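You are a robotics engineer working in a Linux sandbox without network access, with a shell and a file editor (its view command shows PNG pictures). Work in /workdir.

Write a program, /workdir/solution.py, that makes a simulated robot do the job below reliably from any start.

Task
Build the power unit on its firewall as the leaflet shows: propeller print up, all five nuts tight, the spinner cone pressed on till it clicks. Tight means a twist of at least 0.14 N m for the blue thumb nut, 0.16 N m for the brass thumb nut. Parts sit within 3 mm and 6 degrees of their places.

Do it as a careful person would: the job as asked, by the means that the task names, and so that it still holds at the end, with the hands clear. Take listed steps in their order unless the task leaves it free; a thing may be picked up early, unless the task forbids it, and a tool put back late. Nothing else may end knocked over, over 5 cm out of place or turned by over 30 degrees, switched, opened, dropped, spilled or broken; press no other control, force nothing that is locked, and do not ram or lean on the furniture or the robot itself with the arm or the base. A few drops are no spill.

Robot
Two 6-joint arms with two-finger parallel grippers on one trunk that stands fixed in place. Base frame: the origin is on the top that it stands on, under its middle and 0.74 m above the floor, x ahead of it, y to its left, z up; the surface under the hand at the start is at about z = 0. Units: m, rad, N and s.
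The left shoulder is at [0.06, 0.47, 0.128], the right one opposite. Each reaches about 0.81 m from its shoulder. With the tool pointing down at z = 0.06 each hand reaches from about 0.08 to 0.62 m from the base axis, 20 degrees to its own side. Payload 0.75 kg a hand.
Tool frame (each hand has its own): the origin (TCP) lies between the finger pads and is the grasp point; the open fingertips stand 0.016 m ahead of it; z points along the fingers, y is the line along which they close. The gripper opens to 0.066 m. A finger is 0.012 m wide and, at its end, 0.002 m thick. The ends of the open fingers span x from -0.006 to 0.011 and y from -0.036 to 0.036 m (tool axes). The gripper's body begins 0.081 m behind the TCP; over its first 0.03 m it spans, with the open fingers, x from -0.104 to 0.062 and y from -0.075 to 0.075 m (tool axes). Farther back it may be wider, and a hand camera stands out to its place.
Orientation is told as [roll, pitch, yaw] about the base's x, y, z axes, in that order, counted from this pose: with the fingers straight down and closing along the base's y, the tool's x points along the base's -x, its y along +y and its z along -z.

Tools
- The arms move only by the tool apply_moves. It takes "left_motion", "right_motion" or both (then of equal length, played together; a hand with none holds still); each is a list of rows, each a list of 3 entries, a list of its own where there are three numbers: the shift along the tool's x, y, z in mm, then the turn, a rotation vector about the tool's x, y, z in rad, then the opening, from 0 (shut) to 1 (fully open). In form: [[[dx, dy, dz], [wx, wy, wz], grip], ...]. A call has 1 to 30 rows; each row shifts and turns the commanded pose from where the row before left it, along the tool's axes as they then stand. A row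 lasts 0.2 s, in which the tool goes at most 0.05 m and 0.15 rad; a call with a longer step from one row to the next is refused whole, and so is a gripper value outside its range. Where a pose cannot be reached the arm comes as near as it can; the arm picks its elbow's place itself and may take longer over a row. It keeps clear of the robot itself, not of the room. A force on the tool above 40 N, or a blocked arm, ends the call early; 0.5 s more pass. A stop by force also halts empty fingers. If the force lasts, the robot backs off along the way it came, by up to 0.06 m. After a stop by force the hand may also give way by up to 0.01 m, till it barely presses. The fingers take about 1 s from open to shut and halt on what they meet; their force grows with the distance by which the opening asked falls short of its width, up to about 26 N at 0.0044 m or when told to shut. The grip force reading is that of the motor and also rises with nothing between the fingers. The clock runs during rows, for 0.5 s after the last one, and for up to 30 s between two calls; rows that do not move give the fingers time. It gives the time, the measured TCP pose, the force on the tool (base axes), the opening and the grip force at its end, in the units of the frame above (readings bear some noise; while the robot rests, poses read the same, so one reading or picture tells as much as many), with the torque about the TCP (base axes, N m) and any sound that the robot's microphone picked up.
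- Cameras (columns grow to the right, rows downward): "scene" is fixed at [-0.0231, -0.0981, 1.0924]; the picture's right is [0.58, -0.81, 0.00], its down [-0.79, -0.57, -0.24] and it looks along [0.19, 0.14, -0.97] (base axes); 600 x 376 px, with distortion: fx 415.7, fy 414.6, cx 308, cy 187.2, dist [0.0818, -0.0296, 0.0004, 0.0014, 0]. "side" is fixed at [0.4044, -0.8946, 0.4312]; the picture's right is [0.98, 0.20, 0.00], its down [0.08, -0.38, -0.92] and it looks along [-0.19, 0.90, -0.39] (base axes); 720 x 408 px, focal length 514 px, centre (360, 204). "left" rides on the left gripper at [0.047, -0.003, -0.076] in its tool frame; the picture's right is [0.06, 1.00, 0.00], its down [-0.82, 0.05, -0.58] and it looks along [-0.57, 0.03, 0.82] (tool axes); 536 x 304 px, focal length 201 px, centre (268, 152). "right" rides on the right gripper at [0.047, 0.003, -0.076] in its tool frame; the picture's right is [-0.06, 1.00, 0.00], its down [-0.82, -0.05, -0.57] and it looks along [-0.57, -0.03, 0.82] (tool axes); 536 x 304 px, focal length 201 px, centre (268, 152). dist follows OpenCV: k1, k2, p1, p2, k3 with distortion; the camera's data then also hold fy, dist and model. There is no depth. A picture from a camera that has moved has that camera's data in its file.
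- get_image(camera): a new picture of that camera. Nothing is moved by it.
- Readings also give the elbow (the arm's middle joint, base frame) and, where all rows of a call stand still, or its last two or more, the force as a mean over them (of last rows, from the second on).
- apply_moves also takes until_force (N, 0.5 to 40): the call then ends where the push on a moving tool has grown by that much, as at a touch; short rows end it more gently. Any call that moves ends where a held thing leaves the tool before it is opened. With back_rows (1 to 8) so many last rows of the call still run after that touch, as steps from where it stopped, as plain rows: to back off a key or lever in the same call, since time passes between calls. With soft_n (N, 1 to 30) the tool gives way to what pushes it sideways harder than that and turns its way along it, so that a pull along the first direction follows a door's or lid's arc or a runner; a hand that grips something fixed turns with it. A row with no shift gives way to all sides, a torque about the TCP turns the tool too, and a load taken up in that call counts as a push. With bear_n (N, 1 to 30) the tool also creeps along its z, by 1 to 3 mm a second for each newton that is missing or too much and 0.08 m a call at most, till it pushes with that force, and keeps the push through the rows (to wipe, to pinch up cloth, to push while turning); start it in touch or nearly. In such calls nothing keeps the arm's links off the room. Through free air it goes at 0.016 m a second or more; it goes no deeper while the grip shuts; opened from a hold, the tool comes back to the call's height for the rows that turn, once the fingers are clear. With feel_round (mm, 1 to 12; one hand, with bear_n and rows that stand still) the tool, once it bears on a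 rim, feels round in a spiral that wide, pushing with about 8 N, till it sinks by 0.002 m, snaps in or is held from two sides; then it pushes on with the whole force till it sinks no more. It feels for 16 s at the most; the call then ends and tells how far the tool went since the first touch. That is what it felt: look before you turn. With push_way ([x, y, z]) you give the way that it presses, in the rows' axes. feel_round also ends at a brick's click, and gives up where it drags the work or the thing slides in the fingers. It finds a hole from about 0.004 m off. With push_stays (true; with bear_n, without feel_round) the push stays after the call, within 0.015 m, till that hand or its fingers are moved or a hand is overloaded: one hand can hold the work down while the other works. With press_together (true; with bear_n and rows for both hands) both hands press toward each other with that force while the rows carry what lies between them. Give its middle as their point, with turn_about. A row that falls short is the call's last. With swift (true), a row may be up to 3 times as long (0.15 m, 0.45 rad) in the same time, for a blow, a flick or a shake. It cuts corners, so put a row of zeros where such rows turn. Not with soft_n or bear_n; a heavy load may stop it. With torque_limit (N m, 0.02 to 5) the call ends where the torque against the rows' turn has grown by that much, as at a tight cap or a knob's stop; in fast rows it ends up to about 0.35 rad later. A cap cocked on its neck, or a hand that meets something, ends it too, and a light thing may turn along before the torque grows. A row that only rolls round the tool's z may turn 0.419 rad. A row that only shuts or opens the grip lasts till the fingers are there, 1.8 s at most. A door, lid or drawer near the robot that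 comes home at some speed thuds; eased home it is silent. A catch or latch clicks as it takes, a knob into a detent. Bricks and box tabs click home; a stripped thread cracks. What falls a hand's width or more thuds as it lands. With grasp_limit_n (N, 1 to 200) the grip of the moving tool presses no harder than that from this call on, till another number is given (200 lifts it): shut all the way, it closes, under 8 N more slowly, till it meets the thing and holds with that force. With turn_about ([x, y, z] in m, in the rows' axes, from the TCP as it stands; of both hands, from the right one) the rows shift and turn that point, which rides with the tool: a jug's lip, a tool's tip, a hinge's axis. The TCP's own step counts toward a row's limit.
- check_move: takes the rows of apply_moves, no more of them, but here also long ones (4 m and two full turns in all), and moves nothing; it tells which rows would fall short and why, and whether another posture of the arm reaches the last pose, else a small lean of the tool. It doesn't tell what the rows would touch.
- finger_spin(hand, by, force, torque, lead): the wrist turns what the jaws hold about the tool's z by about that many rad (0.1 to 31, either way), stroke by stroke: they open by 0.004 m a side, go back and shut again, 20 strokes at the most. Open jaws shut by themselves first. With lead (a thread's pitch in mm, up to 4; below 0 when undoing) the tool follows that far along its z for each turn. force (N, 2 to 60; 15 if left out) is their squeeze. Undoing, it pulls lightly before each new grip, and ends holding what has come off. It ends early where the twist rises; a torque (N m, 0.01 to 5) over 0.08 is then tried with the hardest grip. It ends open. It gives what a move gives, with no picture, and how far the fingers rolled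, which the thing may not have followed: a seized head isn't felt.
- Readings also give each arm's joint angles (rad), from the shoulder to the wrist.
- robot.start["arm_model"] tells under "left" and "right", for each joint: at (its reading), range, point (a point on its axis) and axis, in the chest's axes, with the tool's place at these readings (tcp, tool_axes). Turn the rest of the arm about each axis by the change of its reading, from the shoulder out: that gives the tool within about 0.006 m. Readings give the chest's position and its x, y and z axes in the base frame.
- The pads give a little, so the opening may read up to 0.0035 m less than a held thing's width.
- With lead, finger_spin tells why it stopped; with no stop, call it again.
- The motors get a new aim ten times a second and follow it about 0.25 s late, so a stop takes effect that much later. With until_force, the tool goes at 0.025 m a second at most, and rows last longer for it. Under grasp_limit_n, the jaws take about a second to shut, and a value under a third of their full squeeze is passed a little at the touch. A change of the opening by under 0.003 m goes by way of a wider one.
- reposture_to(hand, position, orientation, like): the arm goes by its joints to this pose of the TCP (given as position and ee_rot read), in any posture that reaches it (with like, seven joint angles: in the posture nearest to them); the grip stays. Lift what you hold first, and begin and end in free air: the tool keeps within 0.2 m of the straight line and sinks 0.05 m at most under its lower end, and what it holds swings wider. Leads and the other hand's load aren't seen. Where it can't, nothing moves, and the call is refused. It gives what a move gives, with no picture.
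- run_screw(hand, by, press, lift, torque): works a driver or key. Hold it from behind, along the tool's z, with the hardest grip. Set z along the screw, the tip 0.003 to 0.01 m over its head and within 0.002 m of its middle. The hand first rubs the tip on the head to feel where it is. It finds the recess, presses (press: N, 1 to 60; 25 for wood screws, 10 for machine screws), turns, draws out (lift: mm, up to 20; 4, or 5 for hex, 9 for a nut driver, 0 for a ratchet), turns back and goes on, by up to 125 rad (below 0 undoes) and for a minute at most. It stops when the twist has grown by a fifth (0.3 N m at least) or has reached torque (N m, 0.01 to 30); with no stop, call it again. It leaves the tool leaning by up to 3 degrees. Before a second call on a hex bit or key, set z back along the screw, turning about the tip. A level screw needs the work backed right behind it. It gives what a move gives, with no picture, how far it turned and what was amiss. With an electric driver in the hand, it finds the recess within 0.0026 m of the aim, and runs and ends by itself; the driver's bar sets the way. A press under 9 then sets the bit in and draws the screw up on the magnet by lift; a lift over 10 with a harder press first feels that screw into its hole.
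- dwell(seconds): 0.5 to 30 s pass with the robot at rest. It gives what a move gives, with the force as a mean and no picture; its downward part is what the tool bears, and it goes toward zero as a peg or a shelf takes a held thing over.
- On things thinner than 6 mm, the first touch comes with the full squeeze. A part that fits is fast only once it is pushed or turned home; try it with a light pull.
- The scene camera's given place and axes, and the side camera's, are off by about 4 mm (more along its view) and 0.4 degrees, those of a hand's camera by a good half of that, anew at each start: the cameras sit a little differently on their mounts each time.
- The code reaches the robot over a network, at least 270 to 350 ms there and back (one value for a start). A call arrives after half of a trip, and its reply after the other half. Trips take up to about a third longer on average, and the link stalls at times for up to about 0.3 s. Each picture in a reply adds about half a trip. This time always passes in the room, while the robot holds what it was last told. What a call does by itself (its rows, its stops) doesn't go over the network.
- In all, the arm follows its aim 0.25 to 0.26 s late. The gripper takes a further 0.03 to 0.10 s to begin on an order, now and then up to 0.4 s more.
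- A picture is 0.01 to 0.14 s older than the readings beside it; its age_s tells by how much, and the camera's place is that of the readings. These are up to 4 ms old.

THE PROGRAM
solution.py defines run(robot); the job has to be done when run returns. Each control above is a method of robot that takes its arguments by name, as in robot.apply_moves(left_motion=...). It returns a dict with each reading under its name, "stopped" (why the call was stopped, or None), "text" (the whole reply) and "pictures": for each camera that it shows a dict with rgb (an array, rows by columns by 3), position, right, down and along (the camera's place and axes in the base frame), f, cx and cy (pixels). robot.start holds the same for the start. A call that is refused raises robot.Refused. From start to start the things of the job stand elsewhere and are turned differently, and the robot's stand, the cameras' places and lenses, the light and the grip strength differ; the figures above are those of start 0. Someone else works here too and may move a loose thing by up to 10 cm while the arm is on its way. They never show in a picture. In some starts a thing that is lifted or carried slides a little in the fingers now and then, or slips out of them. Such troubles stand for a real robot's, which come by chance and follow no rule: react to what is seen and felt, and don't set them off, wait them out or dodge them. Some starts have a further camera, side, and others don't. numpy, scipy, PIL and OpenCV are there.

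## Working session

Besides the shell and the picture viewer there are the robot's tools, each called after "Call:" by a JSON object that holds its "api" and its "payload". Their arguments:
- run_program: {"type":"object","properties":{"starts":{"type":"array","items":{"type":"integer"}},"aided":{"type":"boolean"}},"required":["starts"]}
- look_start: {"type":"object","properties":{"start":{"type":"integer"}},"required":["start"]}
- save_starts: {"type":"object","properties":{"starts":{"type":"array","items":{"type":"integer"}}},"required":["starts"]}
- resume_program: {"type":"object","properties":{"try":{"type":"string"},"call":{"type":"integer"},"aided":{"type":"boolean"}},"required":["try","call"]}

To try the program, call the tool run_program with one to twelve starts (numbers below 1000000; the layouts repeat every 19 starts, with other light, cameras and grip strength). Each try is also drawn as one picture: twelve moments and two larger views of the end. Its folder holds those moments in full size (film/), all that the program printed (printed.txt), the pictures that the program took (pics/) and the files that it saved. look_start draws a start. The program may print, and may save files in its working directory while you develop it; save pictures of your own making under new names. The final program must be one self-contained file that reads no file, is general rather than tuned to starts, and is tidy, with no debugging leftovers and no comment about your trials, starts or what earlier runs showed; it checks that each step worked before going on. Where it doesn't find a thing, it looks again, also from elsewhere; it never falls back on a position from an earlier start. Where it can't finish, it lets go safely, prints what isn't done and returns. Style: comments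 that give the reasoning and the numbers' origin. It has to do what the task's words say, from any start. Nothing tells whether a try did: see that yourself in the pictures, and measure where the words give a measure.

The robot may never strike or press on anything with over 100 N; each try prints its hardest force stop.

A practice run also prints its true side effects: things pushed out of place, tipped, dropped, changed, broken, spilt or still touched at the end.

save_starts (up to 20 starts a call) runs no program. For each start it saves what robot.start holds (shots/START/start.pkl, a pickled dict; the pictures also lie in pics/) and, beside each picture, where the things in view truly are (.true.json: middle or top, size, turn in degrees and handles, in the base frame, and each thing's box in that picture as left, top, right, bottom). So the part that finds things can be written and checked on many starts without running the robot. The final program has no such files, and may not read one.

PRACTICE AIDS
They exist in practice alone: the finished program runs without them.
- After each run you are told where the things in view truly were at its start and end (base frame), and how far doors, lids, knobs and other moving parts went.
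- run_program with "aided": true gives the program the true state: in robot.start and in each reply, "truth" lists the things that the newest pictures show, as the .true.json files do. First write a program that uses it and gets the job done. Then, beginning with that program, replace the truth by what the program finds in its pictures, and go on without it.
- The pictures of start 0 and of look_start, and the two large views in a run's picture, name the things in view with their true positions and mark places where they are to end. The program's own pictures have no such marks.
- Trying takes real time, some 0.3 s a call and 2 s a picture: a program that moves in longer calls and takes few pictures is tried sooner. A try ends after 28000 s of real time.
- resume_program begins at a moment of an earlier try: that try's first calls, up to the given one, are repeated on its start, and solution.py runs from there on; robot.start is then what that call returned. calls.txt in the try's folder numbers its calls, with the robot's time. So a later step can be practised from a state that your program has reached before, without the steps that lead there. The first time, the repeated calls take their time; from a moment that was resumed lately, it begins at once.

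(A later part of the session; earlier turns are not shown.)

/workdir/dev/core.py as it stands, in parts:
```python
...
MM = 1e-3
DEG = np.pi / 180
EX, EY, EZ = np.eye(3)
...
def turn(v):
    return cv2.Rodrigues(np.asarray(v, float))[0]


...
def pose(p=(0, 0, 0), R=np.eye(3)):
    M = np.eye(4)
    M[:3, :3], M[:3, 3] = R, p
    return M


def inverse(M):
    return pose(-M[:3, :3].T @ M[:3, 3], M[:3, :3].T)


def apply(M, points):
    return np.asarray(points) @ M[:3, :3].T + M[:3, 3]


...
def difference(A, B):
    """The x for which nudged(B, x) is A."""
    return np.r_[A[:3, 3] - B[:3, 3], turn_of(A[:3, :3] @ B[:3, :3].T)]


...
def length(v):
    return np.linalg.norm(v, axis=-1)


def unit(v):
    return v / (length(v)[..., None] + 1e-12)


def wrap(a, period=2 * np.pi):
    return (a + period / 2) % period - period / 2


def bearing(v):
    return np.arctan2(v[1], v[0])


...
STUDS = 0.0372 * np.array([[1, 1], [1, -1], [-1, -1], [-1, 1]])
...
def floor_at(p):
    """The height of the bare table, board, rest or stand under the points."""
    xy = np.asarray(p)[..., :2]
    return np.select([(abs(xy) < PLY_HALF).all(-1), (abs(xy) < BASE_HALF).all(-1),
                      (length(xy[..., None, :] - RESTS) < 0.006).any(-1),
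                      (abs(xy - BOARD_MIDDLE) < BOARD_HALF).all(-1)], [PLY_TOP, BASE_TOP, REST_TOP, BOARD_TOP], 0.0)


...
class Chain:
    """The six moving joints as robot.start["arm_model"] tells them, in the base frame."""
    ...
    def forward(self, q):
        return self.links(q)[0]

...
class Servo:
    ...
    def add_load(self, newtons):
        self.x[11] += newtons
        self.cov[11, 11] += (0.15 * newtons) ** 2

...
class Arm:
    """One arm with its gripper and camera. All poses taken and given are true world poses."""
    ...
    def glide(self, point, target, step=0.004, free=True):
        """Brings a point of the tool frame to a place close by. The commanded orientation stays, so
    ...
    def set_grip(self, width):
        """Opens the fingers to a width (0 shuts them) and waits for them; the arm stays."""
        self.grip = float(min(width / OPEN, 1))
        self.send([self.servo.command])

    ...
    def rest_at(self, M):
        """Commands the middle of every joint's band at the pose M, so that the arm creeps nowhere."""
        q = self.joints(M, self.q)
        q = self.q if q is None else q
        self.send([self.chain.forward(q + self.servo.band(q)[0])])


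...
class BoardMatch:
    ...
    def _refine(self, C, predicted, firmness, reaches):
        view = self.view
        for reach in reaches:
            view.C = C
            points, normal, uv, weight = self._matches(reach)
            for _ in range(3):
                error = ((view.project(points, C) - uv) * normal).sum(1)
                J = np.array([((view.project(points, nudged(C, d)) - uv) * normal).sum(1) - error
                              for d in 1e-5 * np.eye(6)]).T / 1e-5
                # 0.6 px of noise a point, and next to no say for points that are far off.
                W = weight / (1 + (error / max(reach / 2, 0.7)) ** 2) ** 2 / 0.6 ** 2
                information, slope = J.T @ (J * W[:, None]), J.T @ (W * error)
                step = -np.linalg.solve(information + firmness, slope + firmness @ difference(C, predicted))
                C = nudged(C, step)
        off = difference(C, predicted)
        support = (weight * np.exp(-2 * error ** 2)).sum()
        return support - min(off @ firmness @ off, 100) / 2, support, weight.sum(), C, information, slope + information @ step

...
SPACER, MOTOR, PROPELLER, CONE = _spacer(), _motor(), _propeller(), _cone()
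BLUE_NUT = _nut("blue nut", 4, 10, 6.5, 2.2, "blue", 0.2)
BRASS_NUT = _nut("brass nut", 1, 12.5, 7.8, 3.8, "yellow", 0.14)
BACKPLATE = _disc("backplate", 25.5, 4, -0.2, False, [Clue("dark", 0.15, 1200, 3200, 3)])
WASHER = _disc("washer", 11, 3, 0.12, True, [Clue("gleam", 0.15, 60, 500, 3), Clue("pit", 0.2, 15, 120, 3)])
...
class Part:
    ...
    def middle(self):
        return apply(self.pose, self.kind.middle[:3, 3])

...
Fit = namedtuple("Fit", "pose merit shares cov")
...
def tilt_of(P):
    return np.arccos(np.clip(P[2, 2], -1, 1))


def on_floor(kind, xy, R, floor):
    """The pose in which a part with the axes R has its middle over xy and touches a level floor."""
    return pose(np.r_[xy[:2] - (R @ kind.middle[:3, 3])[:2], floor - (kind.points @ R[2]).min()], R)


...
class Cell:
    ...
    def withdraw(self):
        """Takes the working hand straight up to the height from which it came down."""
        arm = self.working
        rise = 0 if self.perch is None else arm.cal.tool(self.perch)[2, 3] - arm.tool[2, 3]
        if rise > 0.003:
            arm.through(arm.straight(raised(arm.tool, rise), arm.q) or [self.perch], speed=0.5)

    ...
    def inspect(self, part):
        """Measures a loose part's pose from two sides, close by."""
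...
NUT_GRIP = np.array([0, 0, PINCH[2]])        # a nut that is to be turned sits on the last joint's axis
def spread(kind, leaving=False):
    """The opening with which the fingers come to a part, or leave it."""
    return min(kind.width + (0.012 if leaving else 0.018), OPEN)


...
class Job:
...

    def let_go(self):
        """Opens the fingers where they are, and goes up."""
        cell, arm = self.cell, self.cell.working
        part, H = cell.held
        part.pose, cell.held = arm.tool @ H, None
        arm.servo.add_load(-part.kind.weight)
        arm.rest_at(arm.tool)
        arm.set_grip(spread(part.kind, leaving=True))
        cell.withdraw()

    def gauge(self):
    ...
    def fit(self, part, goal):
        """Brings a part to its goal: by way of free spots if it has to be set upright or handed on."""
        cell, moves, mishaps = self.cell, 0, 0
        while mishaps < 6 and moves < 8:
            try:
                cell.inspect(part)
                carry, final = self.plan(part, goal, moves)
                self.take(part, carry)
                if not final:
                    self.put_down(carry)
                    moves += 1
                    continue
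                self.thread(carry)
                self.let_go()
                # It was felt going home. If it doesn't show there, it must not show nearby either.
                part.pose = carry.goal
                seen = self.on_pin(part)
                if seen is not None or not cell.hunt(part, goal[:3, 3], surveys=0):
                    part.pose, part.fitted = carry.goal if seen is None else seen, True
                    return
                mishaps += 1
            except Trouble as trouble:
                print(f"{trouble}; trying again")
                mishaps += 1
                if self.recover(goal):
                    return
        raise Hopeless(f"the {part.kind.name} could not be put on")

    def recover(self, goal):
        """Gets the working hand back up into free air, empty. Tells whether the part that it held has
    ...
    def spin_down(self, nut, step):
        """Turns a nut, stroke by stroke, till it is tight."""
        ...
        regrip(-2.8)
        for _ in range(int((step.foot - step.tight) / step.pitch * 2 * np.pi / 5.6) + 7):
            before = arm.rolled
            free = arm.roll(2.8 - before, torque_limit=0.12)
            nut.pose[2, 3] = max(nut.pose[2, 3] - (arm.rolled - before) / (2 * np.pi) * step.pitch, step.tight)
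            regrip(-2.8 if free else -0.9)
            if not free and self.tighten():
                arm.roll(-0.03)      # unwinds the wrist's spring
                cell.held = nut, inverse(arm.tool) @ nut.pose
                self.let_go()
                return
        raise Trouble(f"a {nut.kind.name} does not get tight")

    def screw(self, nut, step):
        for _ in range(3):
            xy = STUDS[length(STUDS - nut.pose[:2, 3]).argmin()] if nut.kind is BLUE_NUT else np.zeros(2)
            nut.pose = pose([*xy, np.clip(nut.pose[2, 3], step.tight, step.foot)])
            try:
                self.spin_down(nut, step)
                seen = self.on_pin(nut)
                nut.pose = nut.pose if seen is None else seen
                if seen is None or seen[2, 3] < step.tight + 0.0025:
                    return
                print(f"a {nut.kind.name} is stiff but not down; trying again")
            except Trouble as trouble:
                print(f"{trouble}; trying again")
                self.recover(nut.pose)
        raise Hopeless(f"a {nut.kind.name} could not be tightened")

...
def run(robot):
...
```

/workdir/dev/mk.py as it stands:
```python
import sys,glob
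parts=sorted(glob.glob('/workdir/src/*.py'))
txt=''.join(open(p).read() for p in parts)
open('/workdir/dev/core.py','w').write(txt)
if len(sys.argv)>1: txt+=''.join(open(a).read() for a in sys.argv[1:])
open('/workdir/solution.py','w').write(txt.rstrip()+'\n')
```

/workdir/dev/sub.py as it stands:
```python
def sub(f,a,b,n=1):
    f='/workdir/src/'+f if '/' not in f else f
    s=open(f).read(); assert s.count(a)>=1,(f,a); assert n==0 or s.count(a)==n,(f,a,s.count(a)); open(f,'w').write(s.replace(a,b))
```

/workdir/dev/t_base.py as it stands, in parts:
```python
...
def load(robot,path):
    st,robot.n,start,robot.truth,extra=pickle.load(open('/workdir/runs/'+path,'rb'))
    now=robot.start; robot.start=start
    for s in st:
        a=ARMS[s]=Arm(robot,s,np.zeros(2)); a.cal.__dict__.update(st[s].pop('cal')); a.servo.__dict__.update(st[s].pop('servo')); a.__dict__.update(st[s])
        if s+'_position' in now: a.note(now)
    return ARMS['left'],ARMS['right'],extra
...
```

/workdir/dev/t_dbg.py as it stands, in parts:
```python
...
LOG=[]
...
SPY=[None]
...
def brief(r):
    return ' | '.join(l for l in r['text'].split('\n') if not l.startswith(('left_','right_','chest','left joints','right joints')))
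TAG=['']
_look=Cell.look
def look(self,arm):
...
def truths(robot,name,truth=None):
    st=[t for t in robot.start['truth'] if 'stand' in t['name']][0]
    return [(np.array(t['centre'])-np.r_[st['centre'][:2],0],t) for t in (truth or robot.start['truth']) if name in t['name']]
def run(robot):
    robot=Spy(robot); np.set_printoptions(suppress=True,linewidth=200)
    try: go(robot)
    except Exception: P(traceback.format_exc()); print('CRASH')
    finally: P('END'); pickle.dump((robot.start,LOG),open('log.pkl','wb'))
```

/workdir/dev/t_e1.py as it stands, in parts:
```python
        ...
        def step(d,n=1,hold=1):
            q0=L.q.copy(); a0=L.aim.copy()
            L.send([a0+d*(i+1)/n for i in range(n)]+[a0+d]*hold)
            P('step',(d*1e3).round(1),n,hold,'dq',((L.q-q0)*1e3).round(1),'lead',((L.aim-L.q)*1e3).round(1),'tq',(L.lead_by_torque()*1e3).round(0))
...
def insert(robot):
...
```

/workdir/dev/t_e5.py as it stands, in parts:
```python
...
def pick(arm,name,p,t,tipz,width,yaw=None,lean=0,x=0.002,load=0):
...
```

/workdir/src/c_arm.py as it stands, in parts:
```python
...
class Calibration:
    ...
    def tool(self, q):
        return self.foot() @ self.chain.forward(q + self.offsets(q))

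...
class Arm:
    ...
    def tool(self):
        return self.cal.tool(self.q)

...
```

```bash
cd /workdir && python3 - <<'EOF'
import sys; sys.path.insert(0,'dev')
from sub import sub
sub('i_job.py','''        cell, moves, mishaps = self.cell, 0, 0
        while mishaps < 6 and moves < 8:
            try:
                cell.inspect(part)
''','''        cell, moves, mishaps, upset = self.cell, 0, 0, False
        while mishaps < 7 and moves < 8:
            try:
                if upset and self.recover(goal):
                    return
                upset = False
                cell.inspect(part)
''')
sub('i_job.py','''                mishaps += 1
                if self.recover(goal):
                    return
''','''                mishaps, upset = mishaps + 1, True
''')
sub('i_job.py','''        for _ in range(3):
            xy = STUDS''','''        for attempt in range(4):
            xy = STUDS''')
sub('i_job.py','''            try:
                self.spin_down(nut, step)
''','''            try:
                if attempt:
                    self.recover(nut.pose)
                self.spin_down(nut, step)
''')
sub('i_job.py','''                print(f"{trouble}; trying again")
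                self.recover(nut.pose)
''','''                print(f"{trouble}; trying again")
''')
sub('i_job.py','''                cell.held = nut, inverse(arm.tool) @ nut.pose
                self.let_go()
                return
''','''                self.open_up(nut.kind)
                return
''')
sub('i_job.py','''    def let_go(self):
        """Opens the fingers where they are, and goes up."""
        cell, arm = self.cell, self.cell.working
        part, H = cell.held
        part.pose, cell.held = arm.tool @ H, None
        arm.servo.add_load(-part.kind.weight)
        arm.rest_at(arm.tool)
        arm.set_grip(spread(part.kind, leaving=True))
        cell.withdraw()
''','''    def open_up(self, kind):
        """Eases the arm, opens the fingers where they are, and goes up."""
        arm = self.cell.working
        arm.rest_at(arm.tool)
        arm.set_grip(spread(kind, leaving=True))
        self.cell.withdraw()

    def let_go(self):
        cell, arm = self.cell, self.cell.working
        part, H = cell.held
        part.pose, cell.held = arm.tool @ H, None
        arm.servo.add_load(-part.kind.weight)
        self.open_up(part.kind)
''')
EOF
python3 dev/mk.py
cat > dev/dry.py <<'EOF'
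"""Dry run of the job without pictures."""
import sys,time; sys.path.insert(0,'/workdir/dev'); sys.path.insert(0,'/workdir')
import core as S, pickle, numpy as np, types
sys.modules['solution']=S
import fake
L=int(sys.argv[1]); st,ps=pickle.load(open('v/lay%d.pkl'%L,'rb'))
class F(fake.Fake):
    def __init__(s):
        s.start=st; s.t=0; s.n=0; s.turned=0; s.width=0.01
        s.ch={k:S.Chain(s.start,k) for k in('left','right')}; s.q={k:np.array(s.start[k+'_joint angles'])[S.Chain.MOVING] for k in s.ch}
        s.M={k:s.ch[k].forward(s.q[k]) for k in s.ch}; s.g={k:.066 for k in s.ch}
    def apply_moves(s,**k):
        o=super().apply_moves(**k); s.n+=1
        for side in s.ch:
            if s.g[side]==0: o[side+'_opening']=s.width-0.0015
        if k.get('torque_limit')==0.12:
            s.turned+=1
            if s.turned%8==0: o['stopped']='torque'
        return o
f=F(); c=[t['centre'] for t in st['truth'] if 'stand' in t['name']][0]; pics=[0]
def look(self,arm):
    arm.cal.x[6:8]=-np.array(c[:2]); arm.cal.sightings.append(0); pics[0]+=1; f.t+=0.7
    return types.SimpleNamespace(tool=arm.tool)
S.Cell.look=look
def refresh(self,views,near=None):
    global cell; cell=self
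    if all(p.pose is None for p in self.parts):
        for p,(n,P) in zip(self.parts,ps): p.pose=P
S.Cell.refresh=refresh
def recognise(kind,xy,views):
    p=min((p for p in cell.parts if p.kind is kind),key=lambda p:S.length(p.middle-xy)); f.width=kind.width
    P=p.pose
    if getattr(p,'moved',0):
        t=S.tilt_of(P); rest=min([0,*kind.resting],key=lambda r:abs(r*S.DEG-t))*S.DEG
        ax=S.unit(np.cross(S.EZ,P[:3,2])); P=S.on_floor(kind,p.middle,S.turn(ax*(rest-t))@P[:3,:3],S.floor_at(P[:3,3]))
    p.moved=1
    return S.Fit(P,10,np.array([.8,.8]),None)
S.recognise=recognise
S.fit_part=lambda kind,P,*a:S.Fit(P,10,np.array([.8]),None)
def bear(self,n,way,**o):
    self.glide(S.PINCH,S.apply(self.tool,S.PINCH)-S.EZ*max(way-0.003,0)); self.heard+='snap'; return True
S.Arm.bear=bear; S.Arm.twist=0.3
_do=S.Job.do; T=[]
def do(self,step): _do(self,step); T.append('%s %.0f'%(step.kind.name[:5],f.t))
S.Job.do=do
S.run(f); print(L,'time %.0f'%f.t,'calls',f.n,'pics',pics[0],'cpu %.0f'%time.process_time(),T)
EOF
(for i in 0 2 4 6 8 10 12 14 16 18; do timeout 100 python3 dev/dry.py $i; done > v/p1.txt 2>&1 & for i in 1 3 5 7 9 11 13 15 17; do timeout 100 python3 dev/dry.py $i; done > v/p2.txt 2>&1; wait); cat v/p1.txt v/p2.txt | cut -c1-220 | head -90
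```

```text
The power unit is built.
0 time 1426 calls 598 pics 117 cpu 21 ['space 323', 'motor 382', 'blue  1045', 'backp 1091', 'prope 1136', 'washe 1176', 'brass 1331', 'cone 1422']
The power unit is built.
2 time 1351 calls 581 pics 113 cpu 21 ['space 314', 'motor 377', 'blue  980', 'backp 1026', 'prope 1071', 'washe 1111', 'brass 1253', 'cone 1347']
The power unit is built.
4 time 1389 calls 595 pics 117 cpu 20 ['space 315', 'motor 378', 'blue  1059', 'backp 1106', 'prope 1150', 'washe 1190', 'brass 1342', 'cone 1384']
The power unit is built.
6 time 1404 calls 593 pics 117 cpu 22 ['space 323', 'motor 430', 'blue  1070', 'backp 1116', 'prope 1160', 'washe 1200', 'brass 1357', 'cone 1400']
The power unit is built.
8 time 1314 calls 566 pics 109 cpu 18 ['space 332', 'motor 395', 'blue  988', 'backp 1032', 'prope 1077', 'washe 1117', 'brass 1259', 'cone 1309']
The power unit is built.
10 time 1452 calls 605 pics 120 cpu 21 ['space 336', 'motor 377', 'blue  1061', 'backp 1105', 'prope 1150', 'washe 1192', 'brass 1347', 'cone 1448']
The power unit is built.
12 time 1458 calls 613 pics 121 cpu 23 ['space 327', 'motor 389', 'blue  1135', 'backp 1178', 'prope 1222', 'washe 1264', 'brass 1407', 'cone 1454']
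The power unit is built.
14 time 1297 calls 562 pics 109 cpu 19 ['space 314', 'motor 368', 'blue  972', 'backp 1019', 'prope 1063', 'washe 1105', 'brass 1248', 'cone 1293']
The power unit is built.
16 time 1351 calls 580 pics 113 cpu 18 ['space 316', 'motor 379', 'blue  984', 'backp 1028', 'prope 1073', 'washe 1113', 'brass 1255', 'cone 1347']
The power unit is built.
18 time 1330 calls 571 pics 112 cpu 18 ['space 318', 'motor 362', 'blue  999', 'backp 1042', 'prope 1086', 'washe 1128', 'brass 1280', 'cone 1326']
The power unit is built.
1 time 1373 calls 582 pics 113 cpu 20 ['space 324', 'motor 386', 'blue  969', 'backp 1020', 'prope 1118', 'washe 1165', 'brass 1315', 'cone 1369']
The power unit is built.
3 time 1311 calls 566 pics 109 cpu 17 ['space 317', 'motor 380', 'blue  981', 'backp 1027', 'prope 1072', 'washe 1112', 'brass 1253', 'cone 1306']
Traceback (most recent call last):
  File "/workdir/dev/dry.py", line 46, in <module>
    S.run(f); print(L,'time %.0f'%f.t,'calls',f.n,'pics',pics[0],'cpu %.0f'%time.process_time(),T)
    ~~~~~^^^
  File "/workdir/dev/core.py", line 1899, in run
    task()
    ~~~~^^
  File "/workdir/dev/core.py", line 1883, in build
    self.do(step)
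    ~~~~~~~^^^^^^
  File "/workdir/dev/dry.py", line 44, in do
    def do(self,step): _do(self,step); T.append('%s %.0f'%(step.kind.name[:5],f.t))
                       ~~~^^^^^^^^^^^
  File "/workdir/dev/core.py", line 1865, in do
    self.fit(max((part for part in parts if not part.fitted),
    ~~~~~~~~^^^^^^^^^^^^^^^^^^^^^^^^^^^^^^^^^^^^^^^^^^^^^^^^^
  File "/workdir/dev/core.py", line 1741, in fit
    cell.inspect(part)
    ~~~~~~~~~~~~^^^^^^
  File "/workdir/dev/core.py", line 1378, in inspect
    fit = recognise(part.kind, point, views)
  File "/workdir/dev/dry.py", line 31, in recognise
    p=min((p for p in cell.parts if p.kind is kind),key=lambda p:S.length(p.middle-xy)); f.width=kind.width
  File "/workdir/dev/dry.py", line 31, in <lambda>
    p=min((p for p in cell.parts if p.kind is kind),key=lambda p:S.length(p.middle-xy)); f.width=kind.width
                                                                          ^^^^^^^^
  File "/workdir/dev/core.py", line 1018, in middle
    return apply(self.pose, self.kind.middle[:3, 3])
  File "/workdir/dev/core.py", line 39, in apply
    return np.asarray(points) @ M[:3, :3].T + M[:3, 3]
                                ~^^^^^^^^
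TypeError: 'NoneType' object is not subscriptable
The power unit is built.
7 time 1354 calls 580 pics 113 cpu 21 ['space 314', 'motor 369', 'blue  958', 'backp 1009', 'prope 1105', 'washe 1152', 'brass 1301', 'cone 1349']
The power unit is built.
9 time 1396 calls 599 pics 120 cpu 22 ['space 318', 'motor 397', 'blue  1042', 'backp 1084', 'prope 1129', 'washe 1171', 'brass 1312', 'cone 1392']
The power unit is built.
11 time 1327 calls 562 pics 108 cpu 19 ['space 322', 'motor 372', 'blue  987', 'backp 1031', 'prope 1076', 'washe 1118', 'brass 1270', 'cone 1323']
The power unit is built.
13 time 1474 calls 620 pics 124 cpu 20 ['space 322', 'motor 367', 'blue  1028', 'backp 1069', 'prope 1161', 'washe 1211', 'brass 1365', 'cone 1470']
The power unit is built.
15 time 1438 calls 606 pics 120 cpu 20 ['space 375', 'motor 416', 'blue  1004', 'backp 1045', 'prope 1138', 'washe 1189', 'brass 1341', 'cone 1434']
The power unit is built.
17 time 1305 calls 562 pics 109 cpu 17 ['space 320', 'motor 394', 'blue  984', 'backp 1027', 'prope 1071', 'washe 1111', 'brass 1252', 'cone 1300']
```

```bash
cd /workdir && df -h . | tail -1 && rm -f dev/cal.pkl dev/cal2.pkl && python3 - <<'EOF'
import sys; sys.path.insert(0,'dev')
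from sub import sub
sub('dev/t_dbg.py','LOG=[]\n','LOG=[]\ngo=run\n')
sub('dev/t_dbg.py','''    return ' | '.join(l for l in r['text'].split('\\n') if not l.startswith(('left_','right_','chest','left joints','right joints')))''',
'''    return ' | '.join(l for l in r['text'].split('\\n') if not l.startswith(('left_','right_','chest','left joints','right joints'))).replace('; the commanded pose is now the measured one','')''')
sub('dev/t_dbg.py',"    finally: P('END');","    finally: P('END'); _print(*SAID[-3:],'| t %.0f'%robot.t,sep=' ; ');")
sub('dev/t_dbg.py',"TAG=['']\n","TAG=['']; SAID=[]; _print=print\ndef print(*a,**k):\n    if k: return _print(*a,**k)\n    SAID.append(' '.join(map(str,a))[:90]); P('PRINT',*a)\n")
EOF
cat > dev/t_job.py <<'EOF'
NAME={SPACER:'spacer',MOTOR:'electric',BLUE_NUT:'blue',BACKPLATE:'backplate',PROPELLER:'wooden',WASHER:'washer',BRASS_NUT:'brass',CONE:'cone'}
def r1(x,n=1): return np.round(x,n).tolist()
def versus(kind,Pz):
    R=SPY[0]
    if Pz is None: return 'None'
    m=apply(Pz,kind.middle[:3,3]); s='at %s tilt %.1f'%(r1(m/MM),tilt_of(Pz)/DEG)+(' yaw %.1f'%(bearing(Pz[:3,0])/DEG) if kind.symmetry else '')
    if not R.start.get('truth'): return s
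    c=truths(R,NAME[kind],R.truth)
    if not c: return s+' (no truth)'
    q,t=min(c,key=lambda c:length(c[0]-m))
    return s+' ERR %s true tilt %d'%(r1((m-q)/MM),t['tilt'])+(' dyaw %.1f'%(wrap(bearing(Pz[:3,0])-t['yaw']*DEG,2*np.pi/kind.symmetry)/DEG) if kind.symmetry else '')
def wrapm(cls,name,before=None,after=None):
    f=getattr(cls,name)
    def g(self,*a,**k):
        if before: before(self,*a,**k)
        o=f(self,*a,**k)
        if after: after(self,o,*a,**k)
        return o
    setattr(cls,name,g)
FITS=[]
_fit=fit_part
def fit_part(kind,prior,cov,views,*a,**k):
    o=_fit(kind,prior,cov,views,*a,**k); who=sys._getframe(1).f_code.co_name
    if who in('take','gauge','on_pin'):
        P('     fit',who,r1(o.shares,2),'merit %.0f'%o.merit,'d',r1(difference(o.pose,prior)[:3]/MM),r1(difference(o.pose,prior)[3:]/DEG))
        LOG.append(('fit',who,dict(kind=kind.name,prior=prior,cov=cov,n=[v.n for v in views],pose=o.pose,shares=o.shares)))
    return o
lean=lambda M: np.arccos(-M[2,2])/DEG
AIM=[None]
wrapm(Cell,'inspect',lambda s,p:P('INSPECT',p.kind.name),lambda s,o,p:P('  inspected',versus(p.kind,p.pose)))
wrapm(Cell,'hunt',lambda s,p,*a,**k:P('  HUNT',p.kind.name,a[:1],k),lambda s,o,p,*a,**k:P('  hunted',o,versus(p.kind,p.pose)))
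wrapm(Cell,'survey',lambda s:P('SURVEY',[p.kind.name for p in s.parts if p.pose is None][:3]))
wrapm(Job,'plan',None,lambda s,o,*a:P('  plan','direct' if o[1] else 'ASIDE',o[0].arm.side,'cost %.1f lean %.0f/%.0f'%(o[0].cost,lean(o[0].pick.M),lean(o[0].put.M)),'goal',r1(o[0].goal[:3,3]/MM),'tilt %.0f'%(tilt_of(o[0].goal)/DEG),'q',r1(o[0].put.high,2)))
wrapm(Job,'take',None,lambda s,o,p,c:P('  taken opening',c.arm.opening,'pinch',r1(apply(s.cell.held[1],p.kind.pinch*EZ)/MM)))
wrapm(Job,'gauge',None,lambda s,o:P('  gauged',versus(s.cell.held[0].kind,s.cell.working.tool@o),'bias',r1((o[:3,3]-s.cell.held[1][:3,3])/MM)))
wrapm(Job,'press_home',None,lambda s,o,k,f,g:P('  pressed',o,r1((apply(s.cell.working.tool,f)-g[:3,3])/MM)))
wrapm(Job,'on_pin',None,lambda s,o,p:P('  on_pin',versus(p.kind,o if o is not None else p.pose),'' if o is not None else 'NOT SEEN'))
wrapm(Job,'spin_down',lambda s,n,st:P('SCREW',n.kind.name,r1(n.pose[:3,3]/MM)))
wrapm(Job,'recover',lambda s,g:P('  RECOVER',s.cell.working and s.cell.working.opening))
wrapm(Job,'put_down',None,lambda s,o,c:P('  put down'))
wrapm(Job,'do',lambda s,st:P('STEP',st.kind.name),lambda s,o,st:[P('   state',p.kind.name,versus(p.kind,p.pose)) for p in s.cell.parts if p.kind is PROPELLER and p.fitted])
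def _g(s,o,point,target,*a,**k):
    AIM[0]=point,target; P('     glide to z %.1f off'%(target[2]/MM),r1((apply(s.tool,point)-target)/MM),'F',r1(s.force))
wrapm(Arm,'glide',None,_g)
wrapm(Arm,'bear',None,lambda s,o,n,w,**k:P('     bear',n,'%.1f'%(w/MM),'off',r1((apply(s.tool,AIM[0][0])-AIM[0][1])/MM),'F',r1(s.force)))
def _r(s,o,a,*b,**k):
    if a>0: P('     roll %.2f'%a,o,'at %.2f tw %.3f'%(s.rolled,s.twist),'tip',r1((apply(s.tool,NUT_GRIP)-AIM[0][1])/MM),'F',r1(s.force),s.opening)
wrapm(Arm,'roll',None,_r)
EOF
python3 dev/mk.py dev/t_dbg.py dev/t_job.py && python3 -c "import solution"
```

```text
/dev/vda        252G  3.3G   78G   4% /
```

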